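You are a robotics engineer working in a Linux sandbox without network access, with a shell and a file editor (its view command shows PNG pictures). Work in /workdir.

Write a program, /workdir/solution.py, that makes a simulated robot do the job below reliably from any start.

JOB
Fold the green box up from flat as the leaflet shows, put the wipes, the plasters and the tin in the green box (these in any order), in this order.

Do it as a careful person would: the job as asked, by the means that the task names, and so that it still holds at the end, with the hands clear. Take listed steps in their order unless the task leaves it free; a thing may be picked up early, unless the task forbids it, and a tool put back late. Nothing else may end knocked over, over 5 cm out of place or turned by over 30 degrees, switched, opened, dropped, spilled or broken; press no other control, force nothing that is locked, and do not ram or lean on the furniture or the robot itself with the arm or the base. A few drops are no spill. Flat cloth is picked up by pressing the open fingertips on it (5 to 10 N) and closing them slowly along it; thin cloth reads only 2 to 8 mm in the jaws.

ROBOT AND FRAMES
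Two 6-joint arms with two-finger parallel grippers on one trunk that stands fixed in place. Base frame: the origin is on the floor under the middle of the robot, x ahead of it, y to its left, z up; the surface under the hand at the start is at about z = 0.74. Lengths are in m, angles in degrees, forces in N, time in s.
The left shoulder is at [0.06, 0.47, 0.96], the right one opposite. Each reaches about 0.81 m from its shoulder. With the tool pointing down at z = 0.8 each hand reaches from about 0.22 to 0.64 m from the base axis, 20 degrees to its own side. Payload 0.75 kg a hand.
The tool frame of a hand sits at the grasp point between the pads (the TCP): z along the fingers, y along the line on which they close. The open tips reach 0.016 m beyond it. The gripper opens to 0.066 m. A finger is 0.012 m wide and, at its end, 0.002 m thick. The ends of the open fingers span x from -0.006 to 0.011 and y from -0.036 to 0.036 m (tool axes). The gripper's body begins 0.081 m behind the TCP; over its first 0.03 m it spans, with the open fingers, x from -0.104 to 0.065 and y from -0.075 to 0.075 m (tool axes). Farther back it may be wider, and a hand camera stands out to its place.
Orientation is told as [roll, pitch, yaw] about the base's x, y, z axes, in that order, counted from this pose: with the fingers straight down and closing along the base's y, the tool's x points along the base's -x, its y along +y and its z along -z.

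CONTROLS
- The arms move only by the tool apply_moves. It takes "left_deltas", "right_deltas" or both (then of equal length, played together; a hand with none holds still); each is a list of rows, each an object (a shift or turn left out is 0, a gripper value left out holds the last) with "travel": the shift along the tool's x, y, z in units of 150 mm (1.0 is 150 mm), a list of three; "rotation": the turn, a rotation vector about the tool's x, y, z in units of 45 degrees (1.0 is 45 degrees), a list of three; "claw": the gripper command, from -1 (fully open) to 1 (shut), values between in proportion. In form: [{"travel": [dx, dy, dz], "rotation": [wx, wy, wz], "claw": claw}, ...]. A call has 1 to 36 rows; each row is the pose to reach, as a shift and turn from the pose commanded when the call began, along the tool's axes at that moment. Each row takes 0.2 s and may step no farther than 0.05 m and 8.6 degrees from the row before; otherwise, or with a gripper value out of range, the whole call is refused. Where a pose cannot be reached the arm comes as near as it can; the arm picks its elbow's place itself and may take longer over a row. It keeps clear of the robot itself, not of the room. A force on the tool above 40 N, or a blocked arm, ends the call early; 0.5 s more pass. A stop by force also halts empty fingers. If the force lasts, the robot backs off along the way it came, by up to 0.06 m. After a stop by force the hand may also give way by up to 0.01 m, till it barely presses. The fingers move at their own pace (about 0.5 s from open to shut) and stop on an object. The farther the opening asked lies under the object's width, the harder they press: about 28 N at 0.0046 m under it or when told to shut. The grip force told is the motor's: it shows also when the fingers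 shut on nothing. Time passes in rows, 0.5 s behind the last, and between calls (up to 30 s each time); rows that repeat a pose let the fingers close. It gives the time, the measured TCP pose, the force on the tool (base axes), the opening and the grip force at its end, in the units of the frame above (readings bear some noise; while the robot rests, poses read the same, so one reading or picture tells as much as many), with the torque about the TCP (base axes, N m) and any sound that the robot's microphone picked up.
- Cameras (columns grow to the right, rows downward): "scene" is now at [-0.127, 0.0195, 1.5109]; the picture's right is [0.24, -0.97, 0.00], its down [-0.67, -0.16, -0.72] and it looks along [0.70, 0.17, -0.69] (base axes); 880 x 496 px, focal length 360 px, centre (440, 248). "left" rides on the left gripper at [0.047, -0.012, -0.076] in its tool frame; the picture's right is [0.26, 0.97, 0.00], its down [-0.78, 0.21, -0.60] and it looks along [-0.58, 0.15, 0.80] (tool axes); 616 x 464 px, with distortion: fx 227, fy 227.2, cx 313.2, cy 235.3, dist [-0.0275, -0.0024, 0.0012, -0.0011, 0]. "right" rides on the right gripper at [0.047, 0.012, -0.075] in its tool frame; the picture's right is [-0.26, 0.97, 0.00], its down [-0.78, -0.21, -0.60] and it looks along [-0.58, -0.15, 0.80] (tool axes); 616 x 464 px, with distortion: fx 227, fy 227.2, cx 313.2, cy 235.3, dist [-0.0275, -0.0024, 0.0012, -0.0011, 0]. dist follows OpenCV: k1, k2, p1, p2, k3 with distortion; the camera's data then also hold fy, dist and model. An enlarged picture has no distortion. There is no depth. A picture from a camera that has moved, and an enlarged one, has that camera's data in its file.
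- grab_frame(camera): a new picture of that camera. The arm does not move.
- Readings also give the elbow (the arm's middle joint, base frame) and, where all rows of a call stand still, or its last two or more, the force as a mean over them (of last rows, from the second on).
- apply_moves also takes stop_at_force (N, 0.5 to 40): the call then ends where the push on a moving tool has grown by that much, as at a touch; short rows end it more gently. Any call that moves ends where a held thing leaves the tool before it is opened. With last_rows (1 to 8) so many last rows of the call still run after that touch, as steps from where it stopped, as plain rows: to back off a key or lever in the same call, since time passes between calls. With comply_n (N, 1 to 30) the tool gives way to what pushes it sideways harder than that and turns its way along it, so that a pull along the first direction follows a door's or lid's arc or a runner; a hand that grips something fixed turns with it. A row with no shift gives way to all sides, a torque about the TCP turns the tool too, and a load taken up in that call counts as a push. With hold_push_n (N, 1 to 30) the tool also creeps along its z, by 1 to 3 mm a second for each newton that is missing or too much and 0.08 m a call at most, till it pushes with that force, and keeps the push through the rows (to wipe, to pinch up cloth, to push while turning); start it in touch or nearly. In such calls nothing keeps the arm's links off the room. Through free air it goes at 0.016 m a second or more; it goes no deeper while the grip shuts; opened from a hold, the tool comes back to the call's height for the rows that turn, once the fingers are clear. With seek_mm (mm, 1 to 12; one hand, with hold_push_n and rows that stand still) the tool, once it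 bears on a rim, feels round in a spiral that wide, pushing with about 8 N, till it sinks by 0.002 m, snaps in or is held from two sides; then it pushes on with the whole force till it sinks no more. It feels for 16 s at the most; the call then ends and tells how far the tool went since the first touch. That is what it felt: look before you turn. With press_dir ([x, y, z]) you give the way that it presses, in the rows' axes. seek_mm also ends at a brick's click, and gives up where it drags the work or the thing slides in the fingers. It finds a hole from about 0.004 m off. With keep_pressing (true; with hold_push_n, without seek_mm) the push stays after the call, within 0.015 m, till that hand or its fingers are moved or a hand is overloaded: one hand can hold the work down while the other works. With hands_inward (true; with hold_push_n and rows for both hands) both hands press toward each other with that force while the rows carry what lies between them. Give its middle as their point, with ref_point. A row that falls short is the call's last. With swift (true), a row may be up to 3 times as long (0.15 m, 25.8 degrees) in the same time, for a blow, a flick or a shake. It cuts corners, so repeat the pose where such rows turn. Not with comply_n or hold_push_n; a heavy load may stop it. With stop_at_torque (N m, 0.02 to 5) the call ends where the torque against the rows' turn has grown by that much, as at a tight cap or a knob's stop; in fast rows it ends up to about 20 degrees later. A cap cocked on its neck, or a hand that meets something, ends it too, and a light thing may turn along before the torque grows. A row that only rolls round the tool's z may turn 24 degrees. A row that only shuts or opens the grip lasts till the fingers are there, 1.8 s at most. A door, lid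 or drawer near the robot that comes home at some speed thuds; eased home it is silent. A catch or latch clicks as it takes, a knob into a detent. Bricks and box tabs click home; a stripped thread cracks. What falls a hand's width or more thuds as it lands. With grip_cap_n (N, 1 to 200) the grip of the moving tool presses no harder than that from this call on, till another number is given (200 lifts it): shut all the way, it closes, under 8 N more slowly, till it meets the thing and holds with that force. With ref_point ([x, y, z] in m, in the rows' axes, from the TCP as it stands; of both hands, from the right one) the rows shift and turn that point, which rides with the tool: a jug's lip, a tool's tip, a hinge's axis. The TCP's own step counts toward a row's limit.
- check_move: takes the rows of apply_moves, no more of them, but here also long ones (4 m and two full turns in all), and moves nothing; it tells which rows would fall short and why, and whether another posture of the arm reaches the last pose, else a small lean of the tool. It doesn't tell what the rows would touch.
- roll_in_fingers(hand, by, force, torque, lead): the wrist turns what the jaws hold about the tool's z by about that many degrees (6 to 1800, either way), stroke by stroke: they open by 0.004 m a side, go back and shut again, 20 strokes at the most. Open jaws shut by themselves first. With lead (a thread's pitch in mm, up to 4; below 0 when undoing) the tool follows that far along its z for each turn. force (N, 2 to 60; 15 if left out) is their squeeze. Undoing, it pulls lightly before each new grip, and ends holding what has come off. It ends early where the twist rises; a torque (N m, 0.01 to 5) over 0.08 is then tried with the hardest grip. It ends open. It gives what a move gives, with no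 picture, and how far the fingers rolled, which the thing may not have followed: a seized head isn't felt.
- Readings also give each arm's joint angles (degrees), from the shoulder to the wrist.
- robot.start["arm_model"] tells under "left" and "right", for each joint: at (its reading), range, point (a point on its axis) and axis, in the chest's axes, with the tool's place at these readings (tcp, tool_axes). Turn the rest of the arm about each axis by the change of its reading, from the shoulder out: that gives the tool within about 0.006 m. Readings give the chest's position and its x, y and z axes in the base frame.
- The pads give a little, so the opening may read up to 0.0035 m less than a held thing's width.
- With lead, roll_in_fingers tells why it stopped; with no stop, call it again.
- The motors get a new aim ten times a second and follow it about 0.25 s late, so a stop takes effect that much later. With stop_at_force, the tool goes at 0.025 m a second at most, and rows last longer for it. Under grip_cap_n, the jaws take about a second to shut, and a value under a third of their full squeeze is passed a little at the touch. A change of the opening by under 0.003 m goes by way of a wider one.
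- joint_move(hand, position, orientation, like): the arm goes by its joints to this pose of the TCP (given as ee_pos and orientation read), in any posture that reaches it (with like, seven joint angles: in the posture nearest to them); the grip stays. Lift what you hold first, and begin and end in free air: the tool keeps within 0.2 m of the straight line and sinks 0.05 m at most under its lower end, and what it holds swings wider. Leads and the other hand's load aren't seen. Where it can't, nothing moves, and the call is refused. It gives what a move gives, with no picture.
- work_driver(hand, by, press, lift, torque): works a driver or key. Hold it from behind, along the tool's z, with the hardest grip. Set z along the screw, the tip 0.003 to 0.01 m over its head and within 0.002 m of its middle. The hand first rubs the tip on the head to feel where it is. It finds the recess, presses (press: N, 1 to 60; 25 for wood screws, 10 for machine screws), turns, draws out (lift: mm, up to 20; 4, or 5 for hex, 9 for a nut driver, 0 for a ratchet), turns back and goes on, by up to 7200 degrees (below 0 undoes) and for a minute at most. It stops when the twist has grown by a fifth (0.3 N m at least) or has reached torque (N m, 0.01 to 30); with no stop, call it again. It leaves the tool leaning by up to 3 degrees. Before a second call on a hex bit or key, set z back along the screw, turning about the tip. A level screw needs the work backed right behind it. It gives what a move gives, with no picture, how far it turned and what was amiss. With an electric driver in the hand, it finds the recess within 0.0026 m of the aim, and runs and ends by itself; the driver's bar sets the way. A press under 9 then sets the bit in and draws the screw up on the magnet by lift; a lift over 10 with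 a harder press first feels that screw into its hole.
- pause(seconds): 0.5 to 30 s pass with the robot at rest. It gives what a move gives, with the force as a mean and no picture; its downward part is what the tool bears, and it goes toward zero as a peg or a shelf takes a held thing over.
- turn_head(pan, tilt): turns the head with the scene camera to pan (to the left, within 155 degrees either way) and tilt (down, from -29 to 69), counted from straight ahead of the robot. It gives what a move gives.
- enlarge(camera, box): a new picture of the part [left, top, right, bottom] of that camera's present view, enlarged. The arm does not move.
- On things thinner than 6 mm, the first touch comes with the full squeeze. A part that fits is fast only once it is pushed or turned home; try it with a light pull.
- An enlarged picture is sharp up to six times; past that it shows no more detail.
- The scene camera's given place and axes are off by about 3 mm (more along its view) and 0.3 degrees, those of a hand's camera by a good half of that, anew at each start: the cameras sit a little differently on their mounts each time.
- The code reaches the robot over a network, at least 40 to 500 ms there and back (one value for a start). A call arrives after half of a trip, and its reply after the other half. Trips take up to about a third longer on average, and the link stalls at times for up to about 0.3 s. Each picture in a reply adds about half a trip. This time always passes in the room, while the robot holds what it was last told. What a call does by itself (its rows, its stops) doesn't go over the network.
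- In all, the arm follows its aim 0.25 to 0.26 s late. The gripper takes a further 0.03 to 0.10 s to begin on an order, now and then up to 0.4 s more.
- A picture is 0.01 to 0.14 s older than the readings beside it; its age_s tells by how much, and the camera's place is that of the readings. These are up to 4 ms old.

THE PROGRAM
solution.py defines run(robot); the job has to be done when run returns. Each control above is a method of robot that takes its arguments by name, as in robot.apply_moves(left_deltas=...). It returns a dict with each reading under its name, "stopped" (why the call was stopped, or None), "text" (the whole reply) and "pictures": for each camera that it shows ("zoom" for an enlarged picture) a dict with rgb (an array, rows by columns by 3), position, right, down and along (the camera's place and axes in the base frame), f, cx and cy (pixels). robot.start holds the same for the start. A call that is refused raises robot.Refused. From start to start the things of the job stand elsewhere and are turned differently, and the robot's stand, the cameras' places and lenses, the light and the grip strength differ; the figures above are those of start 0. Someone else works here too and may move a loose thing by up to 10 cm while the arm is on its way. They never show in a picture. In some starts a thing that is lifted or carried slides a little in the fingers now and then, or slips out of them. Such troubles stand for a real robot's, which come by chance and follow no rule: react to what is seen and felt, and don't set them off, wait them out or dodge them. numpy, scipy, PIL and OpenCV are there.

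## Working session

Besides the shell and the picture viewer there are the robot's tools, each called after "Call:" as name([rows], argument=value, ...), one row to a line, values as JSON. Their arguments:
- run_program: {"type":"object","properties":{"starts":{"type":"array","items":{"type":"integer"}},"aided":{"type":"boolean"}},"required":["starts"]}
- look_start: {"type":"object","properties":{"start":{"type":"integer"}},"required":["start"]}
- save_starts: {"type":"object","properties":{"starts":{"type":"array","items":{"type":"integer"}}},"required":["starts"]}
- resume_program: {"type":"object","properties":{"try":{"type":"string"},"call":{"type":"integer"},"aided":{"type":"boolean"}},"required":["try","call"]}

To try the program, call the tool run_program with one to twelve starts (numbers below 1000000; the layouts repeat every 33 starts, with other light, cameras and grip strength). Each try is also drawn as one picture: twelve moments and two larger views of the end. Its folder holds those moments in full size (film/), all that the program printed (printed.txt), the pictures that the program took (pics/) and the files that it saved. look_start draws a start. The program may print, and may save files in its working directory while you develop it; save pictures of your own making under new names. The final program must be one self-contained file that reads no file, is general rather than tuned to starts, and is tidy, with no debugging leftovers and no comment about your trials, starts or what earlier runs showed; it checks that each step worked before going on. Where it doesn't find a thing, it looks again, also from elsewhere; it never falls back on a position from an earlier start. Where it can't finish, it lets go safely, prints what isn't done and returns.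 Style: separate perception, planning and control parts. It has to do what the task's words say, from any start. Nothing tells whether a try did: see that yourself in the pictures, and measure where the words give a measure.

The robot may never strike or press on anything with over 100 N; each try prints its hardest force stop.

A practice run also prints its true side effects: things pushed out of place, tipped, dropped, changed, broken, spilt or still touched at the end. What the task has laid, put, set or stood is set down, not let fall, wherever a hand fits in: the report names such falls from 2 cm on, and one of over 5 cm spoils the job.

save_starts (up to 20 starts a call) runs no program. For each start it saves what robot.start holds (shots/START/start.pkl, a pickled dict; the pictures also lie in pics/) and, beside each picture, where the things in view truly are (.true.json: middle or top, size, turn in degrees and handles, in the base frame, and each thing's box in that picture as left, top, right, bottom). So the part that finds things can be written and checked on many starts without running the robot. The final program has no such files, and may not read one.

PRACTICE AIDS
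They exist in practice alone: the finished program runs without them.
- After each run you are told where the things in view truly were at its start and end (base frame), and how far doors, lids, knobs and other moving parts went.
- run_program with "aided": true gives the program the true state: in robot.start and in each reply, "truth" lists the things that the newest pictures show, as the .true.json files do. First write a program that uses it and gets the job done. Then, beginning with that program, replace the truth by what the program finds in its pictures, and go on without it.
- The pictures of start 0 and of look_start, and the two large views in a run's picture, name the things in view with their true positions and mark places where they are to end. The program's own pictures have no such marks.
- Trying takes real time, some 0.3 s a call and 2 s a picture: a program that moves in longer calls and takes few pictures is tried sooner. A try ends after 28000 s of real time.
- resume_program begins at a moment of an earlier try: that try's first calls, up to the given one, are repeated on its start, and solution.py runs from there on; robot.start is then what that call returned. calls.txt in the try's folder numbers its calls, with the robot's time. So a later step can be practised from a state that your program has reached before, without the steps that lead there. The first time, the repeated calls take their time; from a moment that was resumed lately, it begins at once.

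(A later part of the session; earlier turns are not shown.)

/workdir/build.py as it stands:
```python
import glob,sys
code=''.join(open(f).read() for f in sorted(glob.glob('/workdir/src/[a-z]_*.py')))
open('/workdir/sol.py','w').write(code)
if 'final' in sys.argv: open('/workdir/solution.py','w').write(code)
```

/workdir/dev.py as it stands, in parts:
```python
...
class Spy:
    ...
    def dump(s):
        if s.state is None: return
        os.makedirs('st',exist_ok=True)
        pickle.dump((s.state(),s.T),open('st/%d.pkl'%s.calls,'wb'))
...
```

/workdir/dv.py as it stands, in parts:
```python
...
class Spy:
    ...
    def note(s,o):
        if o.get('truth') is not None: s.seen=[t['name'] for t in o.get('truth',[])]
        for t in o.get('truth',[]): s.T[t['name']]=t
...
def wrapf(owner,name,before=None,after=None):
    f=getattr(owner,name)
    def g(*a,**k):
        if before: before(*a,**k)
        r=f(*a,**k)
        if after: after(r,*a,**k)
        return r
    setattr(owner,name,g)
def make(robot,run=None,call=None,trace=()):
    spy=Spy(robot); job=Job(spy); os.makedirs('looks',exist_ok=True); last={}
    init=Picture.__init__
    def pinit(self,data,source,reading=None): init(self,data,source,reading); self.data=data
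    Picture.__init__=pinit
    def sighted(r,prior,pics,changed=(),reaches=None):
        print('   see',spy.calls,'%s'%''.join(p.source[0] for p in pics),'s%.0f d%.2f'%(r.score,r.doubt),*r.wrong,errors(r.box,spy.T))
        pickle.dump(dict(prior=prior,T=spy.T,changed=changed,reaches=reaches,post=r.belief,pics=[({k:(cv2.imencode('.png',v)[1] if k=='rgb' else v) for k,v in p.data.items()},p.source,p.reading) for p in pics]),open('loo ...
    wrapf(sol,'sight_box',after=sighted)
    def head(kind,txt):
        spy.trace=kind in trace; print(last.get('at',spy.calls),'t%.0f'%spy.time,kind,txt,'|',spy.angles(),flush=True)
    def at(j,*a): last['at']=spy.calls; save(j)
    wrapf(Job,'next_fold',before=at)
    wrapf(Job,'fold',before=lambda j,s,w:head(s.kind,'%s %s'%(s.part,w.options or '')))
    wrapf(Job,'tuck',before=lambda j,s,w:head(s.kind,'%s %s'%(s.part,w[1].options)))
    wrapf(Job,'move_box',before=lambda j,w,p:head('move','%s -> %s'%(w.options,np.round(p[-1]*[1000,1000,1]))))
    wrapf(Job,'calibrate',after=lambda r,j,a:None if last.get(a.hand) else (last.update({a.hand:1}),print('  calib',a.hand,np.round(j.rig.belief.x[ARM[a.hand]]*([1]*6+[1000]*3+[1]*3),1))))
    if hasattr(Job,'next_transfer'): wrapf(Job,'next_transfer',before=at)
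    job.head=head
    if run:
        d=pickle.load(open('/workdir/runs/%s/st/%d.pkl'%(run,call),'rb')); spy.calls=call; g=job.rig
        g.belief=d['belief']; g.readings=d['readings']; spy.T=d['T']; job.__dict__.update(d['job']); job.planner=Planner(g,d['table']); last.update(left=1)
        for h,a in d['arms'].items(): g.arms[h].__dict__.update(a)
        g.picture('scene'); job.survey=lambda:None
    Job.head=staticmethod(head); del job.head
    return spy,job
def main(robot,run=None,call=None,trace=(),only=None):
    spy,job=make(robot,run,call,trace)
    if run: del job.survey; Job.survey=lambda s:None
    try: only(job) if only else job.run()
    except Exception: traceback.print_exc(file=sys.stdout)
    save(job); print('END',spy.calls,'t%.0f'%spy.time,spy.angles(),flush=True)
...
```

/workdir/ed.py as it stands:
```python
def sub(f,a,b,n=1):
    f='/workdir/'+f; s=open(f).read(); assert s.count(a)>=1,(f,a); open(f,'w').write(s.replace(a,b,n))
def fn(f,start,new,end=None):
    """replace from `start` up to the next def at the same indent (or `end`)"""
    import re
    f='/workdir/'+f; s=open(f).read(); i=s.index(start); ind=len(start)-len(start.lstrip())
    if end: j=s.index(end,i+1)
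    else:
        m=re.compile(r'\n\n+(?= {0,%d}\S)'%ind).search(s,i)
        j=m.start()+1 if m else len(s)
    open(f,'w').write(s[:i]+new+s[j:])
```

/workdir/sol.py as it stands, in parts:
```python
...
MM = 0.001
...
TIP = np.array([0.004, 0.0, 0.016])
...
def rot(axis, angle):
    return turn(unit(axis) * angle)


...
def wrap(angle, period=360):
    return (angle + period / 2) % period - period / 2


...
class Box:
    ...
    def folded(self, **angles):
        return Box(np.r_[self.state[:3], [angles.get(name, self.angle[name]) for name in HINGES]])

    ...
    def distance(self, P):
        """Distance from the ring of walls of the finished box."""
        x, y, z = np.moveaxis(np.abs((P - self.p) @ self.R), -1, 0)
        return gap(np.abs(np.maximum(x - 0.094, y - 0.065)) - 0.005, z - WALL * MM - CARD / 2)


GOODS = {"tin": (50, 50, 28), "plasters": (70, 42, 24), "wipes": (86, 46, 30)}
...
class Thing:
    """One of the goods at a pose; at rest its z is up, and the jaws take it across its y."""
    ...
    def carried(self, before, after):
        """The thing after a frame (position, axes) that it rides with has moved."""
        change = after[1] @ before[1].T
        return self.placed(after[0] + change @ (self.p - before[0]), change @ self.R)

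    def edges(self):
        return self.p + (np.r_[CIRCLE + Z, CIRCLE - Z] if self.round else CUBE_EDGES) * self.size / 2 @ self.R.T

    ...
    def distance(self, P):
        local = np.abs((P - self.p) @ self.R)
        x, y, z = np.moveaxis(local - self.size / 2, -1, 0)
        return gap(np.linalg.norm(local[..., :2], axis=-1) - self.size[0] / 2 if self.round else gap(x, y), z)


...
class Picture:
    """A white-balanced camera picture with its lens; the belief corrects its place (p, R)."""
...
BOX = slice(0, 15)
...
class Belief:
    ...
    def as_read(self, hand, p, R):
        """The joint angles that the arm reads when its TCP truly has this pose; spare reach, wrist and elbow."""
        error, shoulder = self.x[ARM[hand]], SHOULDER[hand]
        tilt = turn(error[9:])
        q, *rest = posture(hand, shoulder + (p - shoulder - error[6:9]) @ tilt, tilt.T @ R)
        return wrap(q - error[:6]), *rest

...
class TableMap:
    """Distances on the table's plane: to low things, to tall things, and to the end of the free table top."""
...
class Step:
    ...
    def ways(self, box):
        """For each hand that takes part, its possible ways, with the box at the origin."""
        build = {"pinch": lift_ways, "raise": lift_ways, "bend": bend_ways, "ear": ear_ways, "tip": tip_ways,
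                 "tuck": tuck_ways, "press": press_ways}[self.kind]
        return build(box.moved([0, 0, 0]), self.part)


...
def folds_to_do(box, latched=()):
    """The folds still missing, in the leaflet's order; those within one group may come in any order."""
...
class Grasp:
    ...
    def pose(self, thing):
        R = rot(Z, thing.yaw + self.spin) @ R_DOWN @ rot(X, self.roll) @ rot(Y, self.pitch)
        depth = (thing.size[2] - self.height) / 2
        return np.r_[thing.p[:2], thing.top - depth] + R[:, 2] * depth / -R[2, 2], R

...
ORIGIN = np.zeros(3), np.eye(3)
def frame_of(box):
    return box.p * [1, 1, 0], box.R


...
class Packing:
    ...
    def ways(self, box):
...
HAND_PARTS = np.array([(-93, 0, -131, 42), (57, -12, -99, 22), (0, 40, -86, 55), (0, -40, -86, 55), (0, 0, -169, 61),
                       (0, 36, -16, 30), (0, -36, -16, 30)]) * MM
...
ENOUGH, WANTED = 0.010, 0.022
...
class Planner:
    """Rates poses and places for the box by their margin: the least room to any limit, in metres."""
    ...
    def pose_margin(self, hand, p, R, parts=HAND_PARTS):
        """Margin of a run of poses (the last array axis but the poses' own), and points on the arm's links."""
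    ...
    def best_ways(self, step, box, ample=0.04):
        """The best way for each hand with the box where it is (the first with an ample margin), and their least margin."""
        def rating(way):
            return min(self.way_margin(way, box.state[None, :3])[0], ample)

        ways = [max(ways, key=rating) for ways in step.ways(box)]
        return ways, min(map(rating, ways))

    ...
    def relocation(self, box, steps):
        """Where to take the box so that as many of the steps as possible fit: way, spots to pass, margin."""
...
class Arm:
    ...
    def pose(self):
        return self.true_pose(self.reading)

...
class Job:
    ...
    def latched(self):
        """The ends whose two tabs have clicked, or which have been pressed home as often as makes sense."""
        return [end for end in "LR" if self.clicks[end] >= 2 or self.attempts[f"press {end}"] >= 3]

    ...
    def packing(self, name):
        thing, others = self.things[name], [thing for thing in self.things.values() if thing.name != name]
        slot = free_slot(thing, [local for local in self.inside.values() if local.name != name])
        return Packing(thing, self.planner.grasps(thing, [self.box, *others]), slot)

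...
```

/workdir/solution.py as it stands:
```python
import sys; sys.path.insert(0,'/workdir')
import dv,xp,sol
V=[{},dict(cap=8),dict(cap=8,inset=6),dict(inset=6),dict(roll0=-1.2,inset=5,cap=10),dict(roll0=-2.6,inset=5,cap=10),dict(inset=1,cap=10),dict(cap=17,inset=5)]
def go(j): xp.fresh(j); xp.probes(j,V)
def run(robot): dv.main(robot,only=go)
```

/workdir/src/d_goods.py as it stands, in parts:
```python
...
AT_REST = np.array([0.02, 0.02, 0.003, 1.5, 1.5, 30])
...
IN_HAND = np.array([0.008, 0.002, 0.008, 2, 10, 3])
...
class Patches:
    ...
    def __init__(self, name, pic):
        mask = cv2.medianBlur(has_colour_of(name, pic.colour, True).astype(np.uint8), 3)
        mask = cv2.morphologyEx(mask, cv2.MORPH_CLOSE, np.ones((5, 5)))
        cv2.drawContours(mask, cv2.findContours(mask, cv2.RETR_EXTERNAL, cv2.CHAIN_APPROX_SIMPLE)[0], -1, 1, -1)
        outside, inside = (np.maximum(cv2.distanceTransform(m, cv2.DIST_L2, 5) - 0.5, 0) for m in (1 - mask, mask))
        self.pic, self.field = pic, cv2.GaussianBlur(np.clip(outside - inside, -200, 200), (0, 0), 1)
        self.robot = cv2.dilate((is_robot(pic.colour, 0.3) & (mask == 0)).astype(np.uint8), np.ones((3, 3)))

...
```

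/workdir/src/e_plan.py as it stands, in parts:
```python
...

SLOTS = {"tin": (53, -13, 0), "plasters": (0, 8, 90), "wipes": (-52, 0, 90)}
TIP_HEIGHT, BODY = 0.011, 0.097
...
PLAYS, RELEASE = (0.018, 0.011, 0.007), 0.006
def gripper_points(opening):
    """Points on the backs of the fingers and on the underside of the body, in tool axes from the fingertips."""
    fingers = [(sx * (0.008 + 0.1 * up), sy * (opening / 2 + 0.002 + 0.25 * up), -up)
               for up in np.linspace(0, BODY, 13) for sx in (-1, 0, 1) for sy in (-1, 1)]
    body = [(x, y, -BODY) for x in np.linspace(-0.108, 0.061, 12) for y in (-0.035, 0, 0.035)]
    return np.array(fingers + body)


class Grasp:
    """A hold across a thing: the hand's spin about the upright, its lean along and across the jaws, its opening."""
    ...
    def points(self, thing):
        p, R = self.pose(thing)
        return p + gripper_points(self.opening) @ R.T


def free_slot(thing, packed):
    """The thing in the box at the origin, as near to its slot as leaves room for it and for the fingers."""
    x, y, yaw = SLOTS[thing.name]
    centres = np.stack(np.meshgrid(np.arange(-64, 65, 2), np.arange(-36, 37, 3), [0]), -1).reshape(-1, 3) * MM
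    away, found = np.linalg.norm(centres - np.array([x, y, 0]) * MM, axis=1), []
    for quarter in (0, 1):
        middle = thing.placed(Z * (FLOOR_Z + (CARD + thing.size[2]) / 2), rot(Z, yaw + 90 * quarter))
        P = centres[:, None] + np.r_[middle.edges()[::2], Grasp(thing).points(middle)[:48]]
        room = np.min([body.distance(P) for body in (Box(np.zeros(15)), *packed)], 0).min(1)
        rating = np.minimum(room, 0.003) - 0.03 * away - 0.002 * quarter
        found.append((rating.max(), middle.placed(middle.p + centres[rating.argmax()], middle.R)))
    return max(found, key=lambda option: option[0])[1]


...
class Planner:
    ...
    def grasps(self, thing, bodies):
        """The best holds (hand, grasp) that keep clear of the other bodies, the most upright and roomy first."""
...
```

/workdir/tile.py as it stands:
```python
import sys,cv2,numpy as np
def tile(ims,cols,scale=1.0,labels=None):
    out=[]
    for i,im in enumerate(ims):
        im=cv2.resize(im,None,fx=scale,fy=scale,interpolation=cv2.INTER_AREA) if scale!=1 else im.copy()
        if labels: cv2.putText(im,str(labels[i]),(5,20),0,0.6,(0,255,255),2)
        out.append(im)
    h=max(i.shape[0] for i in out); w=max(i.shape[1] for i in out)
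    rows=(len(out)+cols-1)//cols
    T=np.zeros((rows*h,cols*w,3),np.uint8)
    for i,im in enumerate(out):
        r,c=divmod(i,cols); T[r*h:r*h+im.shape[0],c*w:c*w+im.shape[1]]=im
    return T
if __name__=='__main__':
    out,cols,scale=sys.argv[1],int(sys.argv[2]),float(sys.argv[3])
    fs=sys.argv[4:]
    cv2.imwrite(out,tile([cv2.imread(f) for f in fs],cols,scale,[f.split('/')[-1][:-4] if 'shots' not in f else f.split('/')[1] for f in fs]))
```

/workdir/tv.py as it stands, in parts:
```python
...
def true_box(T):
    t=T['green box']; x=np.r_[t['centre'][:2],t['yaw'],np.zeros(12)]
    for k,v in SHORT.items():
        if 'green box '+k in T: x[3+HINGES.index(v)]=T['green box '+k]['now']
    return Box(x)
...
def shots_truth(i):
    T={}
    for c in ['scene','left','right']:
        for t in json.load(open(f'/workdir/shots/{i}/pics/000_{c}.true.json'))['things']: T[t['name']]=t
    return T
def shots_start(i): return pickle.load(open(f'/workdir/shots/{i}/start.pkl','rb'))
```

View /workdir/v/a.png

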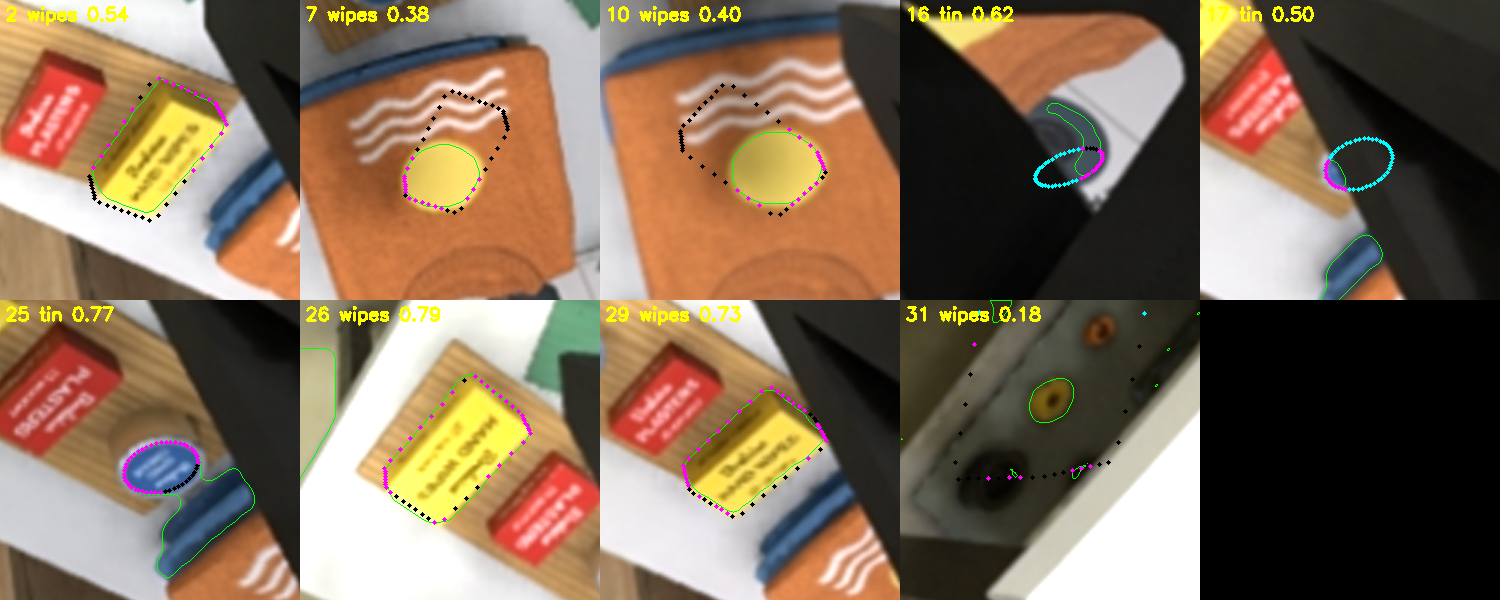

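```bash
cd /workdir; cat > e1.py <<'E'
from ed import *
sub('src/d_goods.py','cv2.MORPH_CLOSE, np.ones((5, 5))','cv2.MORPH_CLOSE, np.ones((3, 3))')
sub('dv.py','''    if hasattr(Job,'next_transfer'): wrapf(Job,'next_transfer',before=at)
''','''    wrapf(Job,'next_transfer',before=at)
    wrapf(Job,'transfer',before=lambda j,s,w:head('pack','%s %s spin%d p%d r%d w%.0f slot%s'%(s.thing.name,w.hand,w.options['grasp'].spin,w.options['grasp'].pitch,w.options['grasp'].roll,w.options['grasp'].opening*1000,np.round(s.slot.p[:2]*1000))))
    def thing_log(tag,r,**d):
        th,su=r; t=spy.T.get(th.name); e=''
        if t: e='%s y%+.0f'%(np.round((th.p-t['centre'])*1000,1),0 if th.round else wrap(th.yaw-t['yaw'],180))+(' tilt%.0f/%d'%(th.tilt,t['tilt']) if th.tilt>3 or t['tilt']>1 else '')+('' if th.name in spy.seen else '?')
        print('   %s'%tag,spy.calls,th.name,d['pic'].source[0],'%.2f'%su,e)
        p=d.pop('pic'); pickle.dump(dict(d,result=r,T=spy.T,pic=({k:(cv2.imencode('.png',v)[1] if k=='rgb' else v) for k,v in p.data.items()},p.source,p.p,p.R)),open('things/%d.pkl'%spy.calls,'wb'))
    os.makedirs('things',exist_ok=True)
    wrapf(sol,'sight_thing',before=lambda *a:last.update(inner=1),after=lambda r,n,place,pic,box:(last.update(inner=0),thing_log('find',r,place=place,pic=pic,box=box)))
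    wrapf(sol,'fit_thing',after=lambda r,g,sp,views,box:None if last.get('inner') else thing_log('hand' if sp is IN_HAND else 'rest' if sp is AT_REST else 'put ',r,guess=g,spread=sp,pic=views[0].pic,box=box))
    def inbox(r,arm,pose):
        b=true_box(spy.T); print('   set',spy.calls,*['%s%s%s'%(n[0],np.round((np.array(spy.T[n]['centre'])-b.p)@b.R*1000).astype(int),'y%.0f'%wrap(spy.T[n]['yaw']-b.yaw-90,180) if n!='tin' else '') for n in GOODS if n in spy.T and np.linalg.norm(spy.T[n]['centre']-b.p)<0.12])
    wrapf(sol,'set_down',after=inbox)
''')
sub('dv.py','''job.__dict__.update(d['job']);''','''job.__dict__.update(d['job']);''')
E
python3 e1.py; python3 build.py
cat > t2.py <<'E'
from tv import *
import sys
class Fake:
    def __init__(s,r): s.start=r
for i in map(int,sys.argv[1:]):
    st=shots_start(i); pic=Picture(st['pictures']['scene'],'scene'); T=shots_truth(i); box=true_box(T); job=Job(Fake(st))
    P=job.planner=Planner(job.rig,TableMap(pic,box)); out=[]; t=time.time(); moved=False; latched=[]
    def move(steps):
        way,path,mm=P.relocation(box,steps)
        if way is None: out.append('NOROUTE'); return box
        out.append('>%s(%.2f,%.2f,%.0f m%.0f)'%(list(way.options.values())[0],*path[-1],mm*1000)); return box.moved(path[-1])
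    for k in range(40):
        groups=folds_to_do(box,latched)
        if not groups: break
        rated=[(P.best_ways(s,box)[1],s) for s in groups[0]]; m,s=max(rated,key=lambda a:a[0])
        if m<ENOUGH and not moved: box=move([s for gr in groups for s in gr]); moved=True; continue
        moved=False
        if s.kind in('tip','tuck') or m<ENOUGH: out.append('%s%s%s'%(s.kind[:2],s.part,'!%.0f'%(m*1000) if m<ENOUGH else ''))
        box=box.folded(**s.result)
        if s.kind=='press': latched.append(s.part)
    for n in GOODS: job.outside[n]=Thing(n,np.array(GOODS[n])*MM,np.array(T[n]['centre']),rot(Z,T[n]['yaw']))
    for n in GOODS:
        for k in range(2):
            job.rig.belief.x[BOX]=box.state; s=job.packing(n)
            if not s.ways(box)[0]: out.append('NOGRASP '+n); break
            (w,),m=P.best_ways(s,box,WANTED)
            if m<ENOUGH and not k: box=move([s]+[o for o in (job.packing(o) for o in job.outside if o!=n) if o.ways(box)[0]]); continue
            g=w.options['grasp']; p,R=g.pose(s.thing); pm=P.pose_margin(w.hand,p[None],R[None],HAND_PARTS[4:5])[0]
            out.append('%s:%s s%d p%d r%d m%.0f/%.0f (%.0f,%.0f)'%(n[0],w.hand[0],g.spin,g.pitch,g.roll,pm*1000,m*1000,*s.slot.p[:2]*1000)); job.note(s.slot.carried(ORIGIN,frame_of(box))); break
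    print(i,'%.0fs'%(time.time()-t),' '.join(out),flush=True)
E
(python3 t2.py 0 2 4 6 8 10 12 14 16 18 20 22 24 26 28 30 32 > /tmp/a.txt 2>&1 &  python3 t2.py 1 3 5 7 9 11 13 15 17 19 21 23 25 27 29 31 > /tmp/b.txt 2>&1; wait); sort -n /tmp/a.txt /tmp/b.txt
```

```text
0 4s >0(0.36,0.38,-45 m24) >F(0.36,0.33,45 m35) tiL >F(0.29,0.22,90 m30) tiR tuR >F(0.32,0.22,255 m43) tuL t:l s120 p12 r0 m38/22 (52,-12) p:l s0 p-12 r0 m63/22 (-4,9) w:l s0 p-12 r0 m62/22 (-4,12)
1 5s >0(0.35,0.31,-53 m26) >F(0.34,0.30,112 m43) >F(0.37,0.25,52 m25) tiL >F(0.28,0.19,97 m27) tiR tuR >F(0.31,0.16,262 m45) tuL t:l s150 p24 r0 m51/22 (52,-12) p:l s0 p-24 r0 m51/22 (-4,9) w:l s0 p-24 r0 m37/22 (-4,12)
2 8s >0(0.36,0.28,-63 m29) >F(0.37,0.13,-108 m31) tiL >F(0.42,0.22,-108 m37) tiR >F(0.36,0.17,-78 m42) tuL >F(0.34,0.10,57 m41) tuR >F(0.31,0.04,-33 m42) t:r s90 p0 r0 m32/22 (52,-12) p:r s180 p-12 r0 m40/22 (-4,9) w:l s180 p-34 r0 m34/22 (-4,12)
3 9s >0(0.40,0.28,-67 m31) >F(0.37,0.15,-112 m41) tiL >F(0.44,0.22,-112 m47) tiR >F(0.35,0.19,-82 m41) tuL >F(0.35,0.15,38 m41) tuR NOGRASP tin p:l s180 p34 r0 m30/22 (0,9) >F(0.31,0.10,8 m41) w:r s0 p24 r0 m41/22 (0,3)
4 12s >0(0.39,0.28,-75 m24) >F(0.33,0.26,-60 m29) tiL >F(0.41,0.23,-105 m38) tiR >B(0.33,0.16,-90 m45) tuL >F(0.35,0.08,45 m41) tuR t:l s0 p-24 r0 m23/22 (52,-12) >F(0.33,0.08,75 m41) p:r s0 p24 r-9 m32/-13 (-4,9) >F(0.32,0.08,105 m46) w:r s0 p12 r0 m75/22 (-4,12)
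5 11s >0(0.37,0.23,-82 m24) >F(0.34,0.25,-52 m23) tiL >F(0.43,0.22,-112 m35) tiR >B(0.32,0.16,-82 m40) tuL >F(0.35,0.15,38 m40) tuR t:l s180 p24 r0 m24/22 (52,-12) >F(0.35,0.11,8 m40) p:l s0 p-24 r0 m25/22 (-4,9) >F(0.32,0.10,-7 m41) w:r s0 p24 r0 m50/22 (-4,12)
6 7s >-65(0.44,0.20,-92 m30) >F(0.42,0.24,58 m23) >B(0.48,0.22,58 m45) tiL >B(0.44,0.11,73 m42) tiR tuR >B(0.42,0.11,-77 m45) tuL >F(0.39,0.04,-62 m41) t:r s90 p0 r0 m80/22 (52,-12) p:r s0 p12 r0 m65/22 (-4,9) w:r s0 p24 r0 m40/22 (-4,12)
7 10s >F(0.39,0.28,-5 m35) >F(0.38,0.21,40 m24) tiR >F(0.42,0.21,70 m33) tiL tuR >F(0.41,0.21,235 m44) tuL >F(0.35,0.04,190 m42) t:r s90 p0 r0 m76/22 (52,-12) p:r s0 p12 r0 m49/22 (-4,9) w:r s0 p12 r0 m30/22 (-4,12)
8 8s >0(0.41,0.30,-63 m31) >F(0.41,0.21,-108 m27) tiR tiL >F(0.36,0.18,-93 m42) tuL >F(0.36,0.14,42 m47) tuR t:l s180 p24 r0 m21/22 (52,-12) >F(0.33,0.12,12 m43) p:l s0 p-34 r0 m42/22 (-4,9) w:r s0 p24 r0 m54/11 (-4,12)
9 7s >F(0.37,0.07,-120 m40) tiL >F(0.37,0.12,-285 m40) tiR tuR >F(0.37,0.09,-135 m45) tuL t:r s90 p-24 r0 m24/22 (52,-12) >F(0.34,0.06,-180 m43) p:r s0 p-24 r0 m29/22 (-4,9) w:r s0 p12 r0 m76/22 (-4,12)
10 9s >-65(0.42,0.20,-125 m28) >F(0.42,0.17,-65 m32) >B(0.48,0.17,55 m44) tiL tiR >B(0.48,0.16,70 m41) tuR >B(0.44,0.17,235 m41) tuL >F(0.35,0.04,190 m41) t:r s90 p0 r0 m62/22 (52,-12) p:r s0 p12 r0 m37/22 (-4,9) w:r s0 p-12 r0 m54/22 (-4,12)
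11 4s >0(0.40,0.27,-65 m25) >F(0.39,0.27,40 m39) tiL >F(0.36,0.14,55 m38) tiR tuR >F(0.34,0.15,-80 m40) tuL NOGRASP tin p:l s0 p-34 r0 m42/22 (0,9) w:l s0 p-24 r0 m32/22 (0,3)
12 4s >0(0.40,0.30,-68 m27) tiL >F(0.43,0.19,-113 m34) tiR tuL >F(0.40,0.19,-278 m44) tuR t:l s0 p-24 r0 m24/22 (52,-12) p:l s0 p-24 r0 m28/22 (-4,9) w:l s0 p-34 r0 m39/22 (-4,12)
13 9s >0(0.39,0.25,-13 m23) >F(0.33,0.28,-58 m33) tiL >F(0.41,0.24,-103 m35) tiR >F(0.33,0.16,-88 m49) tuL >F(0.33,0.10,62 m46) tuR >F(0.33,0.06,32 m40) t:r s270 p24 r0 m27/22 (52,-12) p:r s180 p12 r0 m33/22 (-4,9) w:r s0 p12 r0 m70/22 (-4,12)
14 9s >0(0.41,0.18,-57 m26) >F(0.33,0.27,-57 m31) tiL >F(0.38,0.15,78 m43) tiR >F(0.35,0.14,93 m41) tuR >F(0.35,0.08,228 m45) tuL t:r s270 p0 r0 m78/22 (52,-12) >F(0.33,0.08,198 m45) p:r s0 p24 r9 m43/22 (-4,9) NOGRASP wipes
15 7s >0(0.47,0.25,-83 m30) >F(0.41,0.25,52 m23) >B(0.49,0.16,52 m40) tiL tiR >B(0.47,0.16,67 m46) tuR >B(0.44,0.16,-98 m44) tuL >F(0.41,0.01,-68 m42) t:r s90 p0 r0 m45/22 (52,-12) p:r s0 p12 r0 m81/22 (-4,9) w:r s0 p12 r0 m58/22 (-4,12)
16 6s >0(0.36,0.32,-21 m24) >F(0.39,0.26,39 m35) tiL >B(0.36,0.10,54 m34) tiR tuR >F(0.34,0.16,-81 m40) tuL t:l s330 p-24 r0 m37/22 (52,-12) p:l s0 p-24 r0 m41/22 (-4,9) >F(0.31,0.08,-51 m40) w:r s0 p24 r0 m48/22 (-4,12)
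17 5s >0(0.41,0.38,-59 m22) >F(0.41,0.29,76 m25) tiL tiR >F(0.36,0.23,76 m41) tuR >F(0.36,0.21,226 m41) tuL t:l s0 p-12 r0 m36/22 (52,-12) p:l s0 p-12 r0 m42/22 (-4,9) w:l s0 p-12 r0 m38/22 (-4,12)
18 8s >0(0.37,0.24,-81 m23) >F(0.37,0.20,-111 m39) tiL >F(0.43,0.24,-111 m44) tiR >F(0.36,0.18,-96 m47) tuL >F(0.34,0.15,54 m46) tuR t:l s0 p-24 r0 m26/22 (52,-12) p:l s0 p-24 r0 m29/20 (-4,9) >F(0.31,0.09,9 m42) w:r s0 p24 r0 m55/22 (-4,12)
19 8s >0(0.39,0.17,-80 m32) >F(0.34,0.27,-50 m29) tiL >F(0.39,0.15,85 m42) tiR >F(0.36,0.14,100 m42) tuR >F(0.34,0.06,235 m43) tuL t:r s90 p-24 r0 m21/22 (52,-12) >F(0.33,0.05,190 m43) p:r s0 p12 r-9 m48/22 (-4,9) w:r s0 p0 r0 m79/22 (-4,12)
20 7s >0(0.40,0.30,-8 m40) >F(0.43,0.26,82 m25) tiL tiR >F(0.36,0.20,82 m42) tuR >F(0.36,0.14,217 m43) tuL t:l s0 p-24 r0 m21/22 (52,-12) p:l s0 p-24 r0 m21/14 (-4,9) >F(0.33,0.12,172 m42) w:r s0 p24 r0 m53/22 (-4,12)
21 9s >0(0.39,0.26,-77 m24) >F(0.37,0.19,-107 m42) tiL >F(0.42,0.23,-107 m41) tiR >F(0.36,0.17,-92 m45) tuL >F(0.36,0.11,43 m47) tuR NOGRASP tin >F(0.34,0.11,13 m40) p:l s0 p-34 r0 m19/22 (0,9) w:r s0 p24 r0 m45/15 (0,3)
22 7s >0(0.37,0.22,-31 m23) >F(0.37,0.08,-106 m35) tiL >F(0.40,0.17,-271 m38) tiR >B(0.37,0.11,-316 m41) tuR >F(0.34,0.10,-451 m44) tuL NOGRASP tin p:l s0 p-34 r0 m18/22 (0,9) >F(0.34,0.08,-421 m41) w:r s0 p24 r0 m37/22 (0,3)
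23 6s >0(0.41,0.21,-71 m37) >F(0.34,0.26,-56 m27) tiL >F(0.38,0.14,79 m49) tiR >F(0.35,0.12,94 m42) tuR >F(0.35,0.05,229 m46) tuL t:r s90 p-24 r0 m31/22 (52,-12) p:r s180 p24 r0 m34/15 (-4,9) w:r s0 p24 r0 m69/15 (-4,12)
24 5s >0(0.39,0.19,-72 m33) >B(0.29,0.19,-102 m45) >B(0.36,0.11,-102 m30) tiL >B(0.36,0.09,-282 m36) tiR >B(0.36,0.05,-312 m42) tuR >B(0.35,0.04,-447 m41) tuL t:r s90 p-24 r0 m22/22 (52,-12) p:r s0 p12 r-9 m48/22 (-4,9) w:r s0 p12 r0 m78/22 (-4,12)
25 7s >F(0.43,0.27,-98 m25) tiR tiL >F(0.37,0.21,-98 m42) tuL >F(0.37,0.18,37 m39) tuR NOGRASP tin p:l s180 p34 r-9 m20/22 (0,9) >F(0.37,0.06,127 m30) w:r s180 p-12 r9 m31/22 (0,3)
26 7s >0(0.41,0.23,-33 m26) >F(0.42,0.20,-93 m44) tiL >F(0.42,0.23,-108 m39) tiR >F(0.36,0.17,-78 m43) tuL >F(0.33,0.11,57 m41) tuR >F(0.33,0.05,27 m40) t:r s90 p-24 r0 m21/22 (52,-12) p:r s0 p12 r-9 m47/22 (-4,9) w:r s0 p12 r0 m77/22 (-4,12)
27 4s >0(0.36,0.30,-29 m23) >F(0.37,0.29,46 m42) tiL >F(0.27,0.23,91 m37) tiR tuR >F(0.31,0.21,256 m42) tuL t:l s0 p-24 r0 m37/22 (52,-12) p:l s0 p-24 r0 m42/22 (-4,9) w:l s0 p-24 r0 m36/22 (-4,12)
28 9s >0(0.40,0.21,-64 m29) >F(0.32,0.25,-64 m30) tiL >F(0.40,0.18,86 m40) tiR >F(0.37,0.16,101 m42) tuR >F(0.34,0.09,236 m43) tuL t:r s270 p24 r0 m22/22 (52,-12) >F(0.34,0.07,176 m41) p:r s0 p12 r-9 m41/22 (-4,9) w:r s0 p12 r0 m72/22 (-4,12)
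29 6s >F(0.38,0.22,39 m27) tiL >B(0.36,0.07,54 m34) tiR tuR >F(0.36,0.13,-81 m43) tuL >F(0.35,0.12,-96 m41) t:r s270 p-12 r0 m77/22 (52,-12) p:l s180 p-34 r0 m33/22 (-4,9) w:l s180 p-34 r0 m28/22 (-4,12)
30 8s >0(0.39,0.20,-39 m42) >F(0.39,0.08,-114 m41) tiL >F(0.37,0.12,-279 m46) tiR >F(0.37,0.12,-264 m41) tuR >F(0.37,0.06,-129 m42) tuL t:r s270 p24 r0 m26/22 (52,-12) >F(0.34,0.05,-174 m44) p:r s0 p-24 r0 m28/22 (-4,9) w:r s0 p12 r0 m73/22 (-4,12)
31 5s >0(0.35,0.41,-59 m25) >F(0.38,0.41,1 m28) >F(0.36,0.44,-44 m32) tiL >F(0.35,0.38,121 m46) tiR >F(0.30,0.23,76 m40) tuR >F(0.30,0.23,256 m40) tuL t:l s90 p0 r0 m47/22 (52,-12) p:l s0 p0 r0 m45/22 (-4,9) w:l s0 p0 r0 m36/22 (-4,12)
32 7s >0(0.37,0.26,-26 m27) >F(0.37,0.06,-131 m38) tiL >F(0.45,0.20,-116 m39) tiR >F(0.37,0.12,-131 m46) tuL >F(0.36,0.12,-266 m42) tuR NOGRASP tin p:l s0 p-34 r0 m35/22 (0,9) >F(0.34,0.09,-236 m41) w:r s0 p24 r0 m45/22 (0,3)
```

```bash
cd /workdir; cat > e1.py <<'E'
from ed import *
sub('src/e_plan.py','''SLOTS = {"tin": (53, -13, 0), "plasters": (0, 8, 90), "wipes": (-52, 0, 90)}''','''SLOTS = {"tin": (56, -15, 0), "plasters": (2, 15, 90), "wipes": (-50, 0, 90)}''')
sub('src/e_plan.py','''        P = centres[:, None] + np.r_[middle.edges()[::2], Grasp(thing).points(middle)[:48]]
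''','''        filling = middle.p + (middle.edges()[::3] - middle.p) / 2
        P = centres[:, None] + np.r_[middle.edges()[::2], filling, Grasp(thing).points(middle)[:48]]
''')
E
python3 e1.py; python3 build.py
cat > g1.py <<'E'
from tv import *
class Fake:
    def __init__(s,r): s.start=r
for i,n in ((3,'tin'),(25,'tin'),(32,'tin'),(14,'wipes')):
    st=shots_start(i); pic=Picture(st['pictures']['scene'],'scene'); T=shots_truth(i); box=true_box(T); job=Job(Fake(st))
    P=job.planner=Planner(job.rig,TableMap(pic,box))
    for m in GOODS: job.outside[m]=Thing(m,np.array(GOODS[m])*MM,np.array(T[m]['centre']),rot(Z,T[m]['yaw']))
    job.rig.belief.x[BOX]=box.moved([.34,.15,40]).state
    s=job.packing(n); print(i,n,[(h,g.spin,g.pitch,g.roll) for h,g in s.grasps],len(s.ways(box)[0]))
    th=s.thing
    for h,g in s.grasps[:3]:
        for sp in (0,180):
            r=Grasp(th,sp,g.pitch); d=box.moved([0,0,0]).distance(r.points(s.slot)); print('   ',sp,g.pitch,d[:48].min(),d[48:].min(),gripper_points(r.opening)[48+d[48:].argmin()])
    if n=='wipes':
        for sp in (0,180):
          for ro in (-19,19):
            for pl in PLAYS:
                g=Grasp(th,sp,0,ro,pl); p,R=g.pose(th); print(sp,ro,pl,g.fits,g.height+g.dip,g.play,P.pose_margin('right',p[None],R[None],HAND_PARTS[4:5])[0],job.rig.belief.as_read('right',p-R@TIP,R)[:2])
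E
python3 g1.py
```

```text
3 tin [('left', 0, -34, 0), ('left', 210, 34, 0), ('left', 0, -34, 0), ('left', 150, 34, 0), ('left', 0, -34, 0), ('left', 210, 34, 0), ('left', 150, 34, 0), ('left', 30, -34, 0), ('left', 330, -34, 0), ('left', 210, 34, 0), ('left', 150, 34, 0), ('left', 30, -34, 0), ('left', 330, -34, 0)] 0
    0 -34 0.0008541666666666741 -0.0011666666666666587 [ 0.01 -0.05 -0.06]
    180 -34 -0.004230947573373413 -0.0005787710857560703 [ 0.01  0.05 -0.06]
    0 34 -0.004230947573373413 -0.0005787710857560703 [-0.01 -0.05 -0.06]
    180 34 0.000854166666666681 -0.0011666666666666518 [-0.01  0.05 -0.06]
    0 -34 0.0008541666666666741 -0.0011666666666666587 [ 0.01 -0.05 -0.06]
    180 -34 -0.004230947573373413 -0.0005787710857560703 [ 0.01  0.05 -0.06]
25 tin [('left', 180, 34, 0), ('left', 180, 34, 0), ('left', 180, 34, 0), ('left', 0, -34, 0)] 0
    0 34 -0.004230947573373413 -0.0005787710857560703 [-0.01 -0.05 -0.06]
    180 34 0.000854166666666681 -0.0011666666666666518 [-0.01  0.05 -0.06]
    0 34 -0.004230947573373413 -0.0005787710857560703 [-0.01 -0.05 -0.06]
    180 34 0.000854166666666681 -0.0011666666666666518 [-0.01  0.05 -0.06]
    0 34 -0.004230947573373413 -0.0005787710857560703 [-0.01 -0.05 -0.06]
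    180 34 0.000854166666666681 -0.0011666666666666518 [-0.01  0.05 -0.06]
32 tin [('left', 0, -34, 0), ('left', 150, 34, 0), ('left', 210, 34, 0), ('left', 30, -34, 0), ('left', 0, -34, 0), ('left', 150, 34, 0), ('left', 210, 34, 0), ('left', 330, -34, 0), ('left', 30, -34, 0), ('left', 0, -34, 0), ('left', 150, 34, 0), ('left', 210, 34, 0), ('left', 30, -34, 0), ('left', 330, -34, 0), ('left', 330, -34, 0)] 0
    0 -34 0.0008541666666666741 -0.0011666666666666587 [ 0.01 -0.05 -0.06]
    180 -34 -0.004230947573373413 -0.0005787710857560703 [ 0.01  0.05 -0.06]
    0 34 -0.004230947573373413 -0.0005787710857560703 [-0.01 -0.05 -0.06]
    180 34 0.000854166666666681 -0.0011666666666666518 [-0.01  0.05 -0.06]
    0 34 -0.004230947573373413 -0.0005787710857560703 [-0.01 -0.05 -0.06]
    180 34 0.000854166666666681 -0.0011666666666666518 [-0.01  0.05 -0.06]
14 wipes [] 0
0 -19 0.018 True 0.023836361885258027 0.007256594419178142 -0.5112578605126437 (array([ 35.83,  78.32,  11.31,  -0.06, 109.37, -90.18]), -0.12331446512816091)
0 -19 0.011 False 0.02155738480405793 0.003947279404580527 -0.5104476547791672 (array([ 35.83,  78.41,  11.31,  -0.06, 109.28, -90.18]), -0.1231119136947918)
0 -19 0.007 False 0.020255112186229305 0.002056242253381895 -0.5099878728274791 (array([ 35.83,  78.47,  11.31,  -0.06, 109.22, -90.18]), -0.12299696820686978)
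0 19 0.018 True 0.023836361885258027 0.007256594419178142 0.008654131104853463 (array([ 35.79,  67.12,  33.79,   0.08,  60.1 , -90.24]), 0.011617311116808415)
0 19 0.011 False 0.02155738480405793 0.003947279404580527 0.008051756416740488 (array([ 35.79,  67.32,  33.6 ,   0.08,  60.08, -90.24]), 0.01142896057878695)
0 19 0.007 False 0.020255112186229305 0.002056242253381895 0.00770520248395556 (array([ 35.79,  67.43,  33.5 ,   0.08,  60.07, -90.24]), 0.011320349019215081)
180 -19 0.018 True 0.023836361885258027 0.007256594419178142 0.008534388308096084 (array([35.02, 67.16, 33.71,  0.37, 60.14, 88.89]), 0.011534483597497203)
180 -19 0.011 False 0.02155738480405793 0.003947279404580527 0.007931121926424397 (array([35.02, 67.36, 33.52,  0.37, 60.13, 88.89]), 0.011346159296842684)
180 -19 0.007 False 0.020255112186229305 0.002056242253381895 0.007584042685528857 (array([35.02, 67.47, 33.41,  0.37, 60.12, 88.89]), 0.011237562859385708)
180 19 0.018 True 0.023836361885258027 0.007256594419178142 -0.5115278756917265 (array([ 35.2 ,  78.32,  11.31,  -0.28, 109.36,  89.15]), -0.12338196892293163)
180 19 0.011 False 0.02155738480405793 0.003947279404580527 -0.510717744969108 (array([ 35.2 ,  78.41,  11.31,  -0.28, 109.27,  89.15]), -0.12317943624227701)
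180 19 0.007 False 0.020255112186229305 0.002056242253381895 -0.5102580056037127 (array([ 35.2 ,  78.47,  11.31,  -0.28, 109.22,  89.15]), -0.12306450140092817)
```

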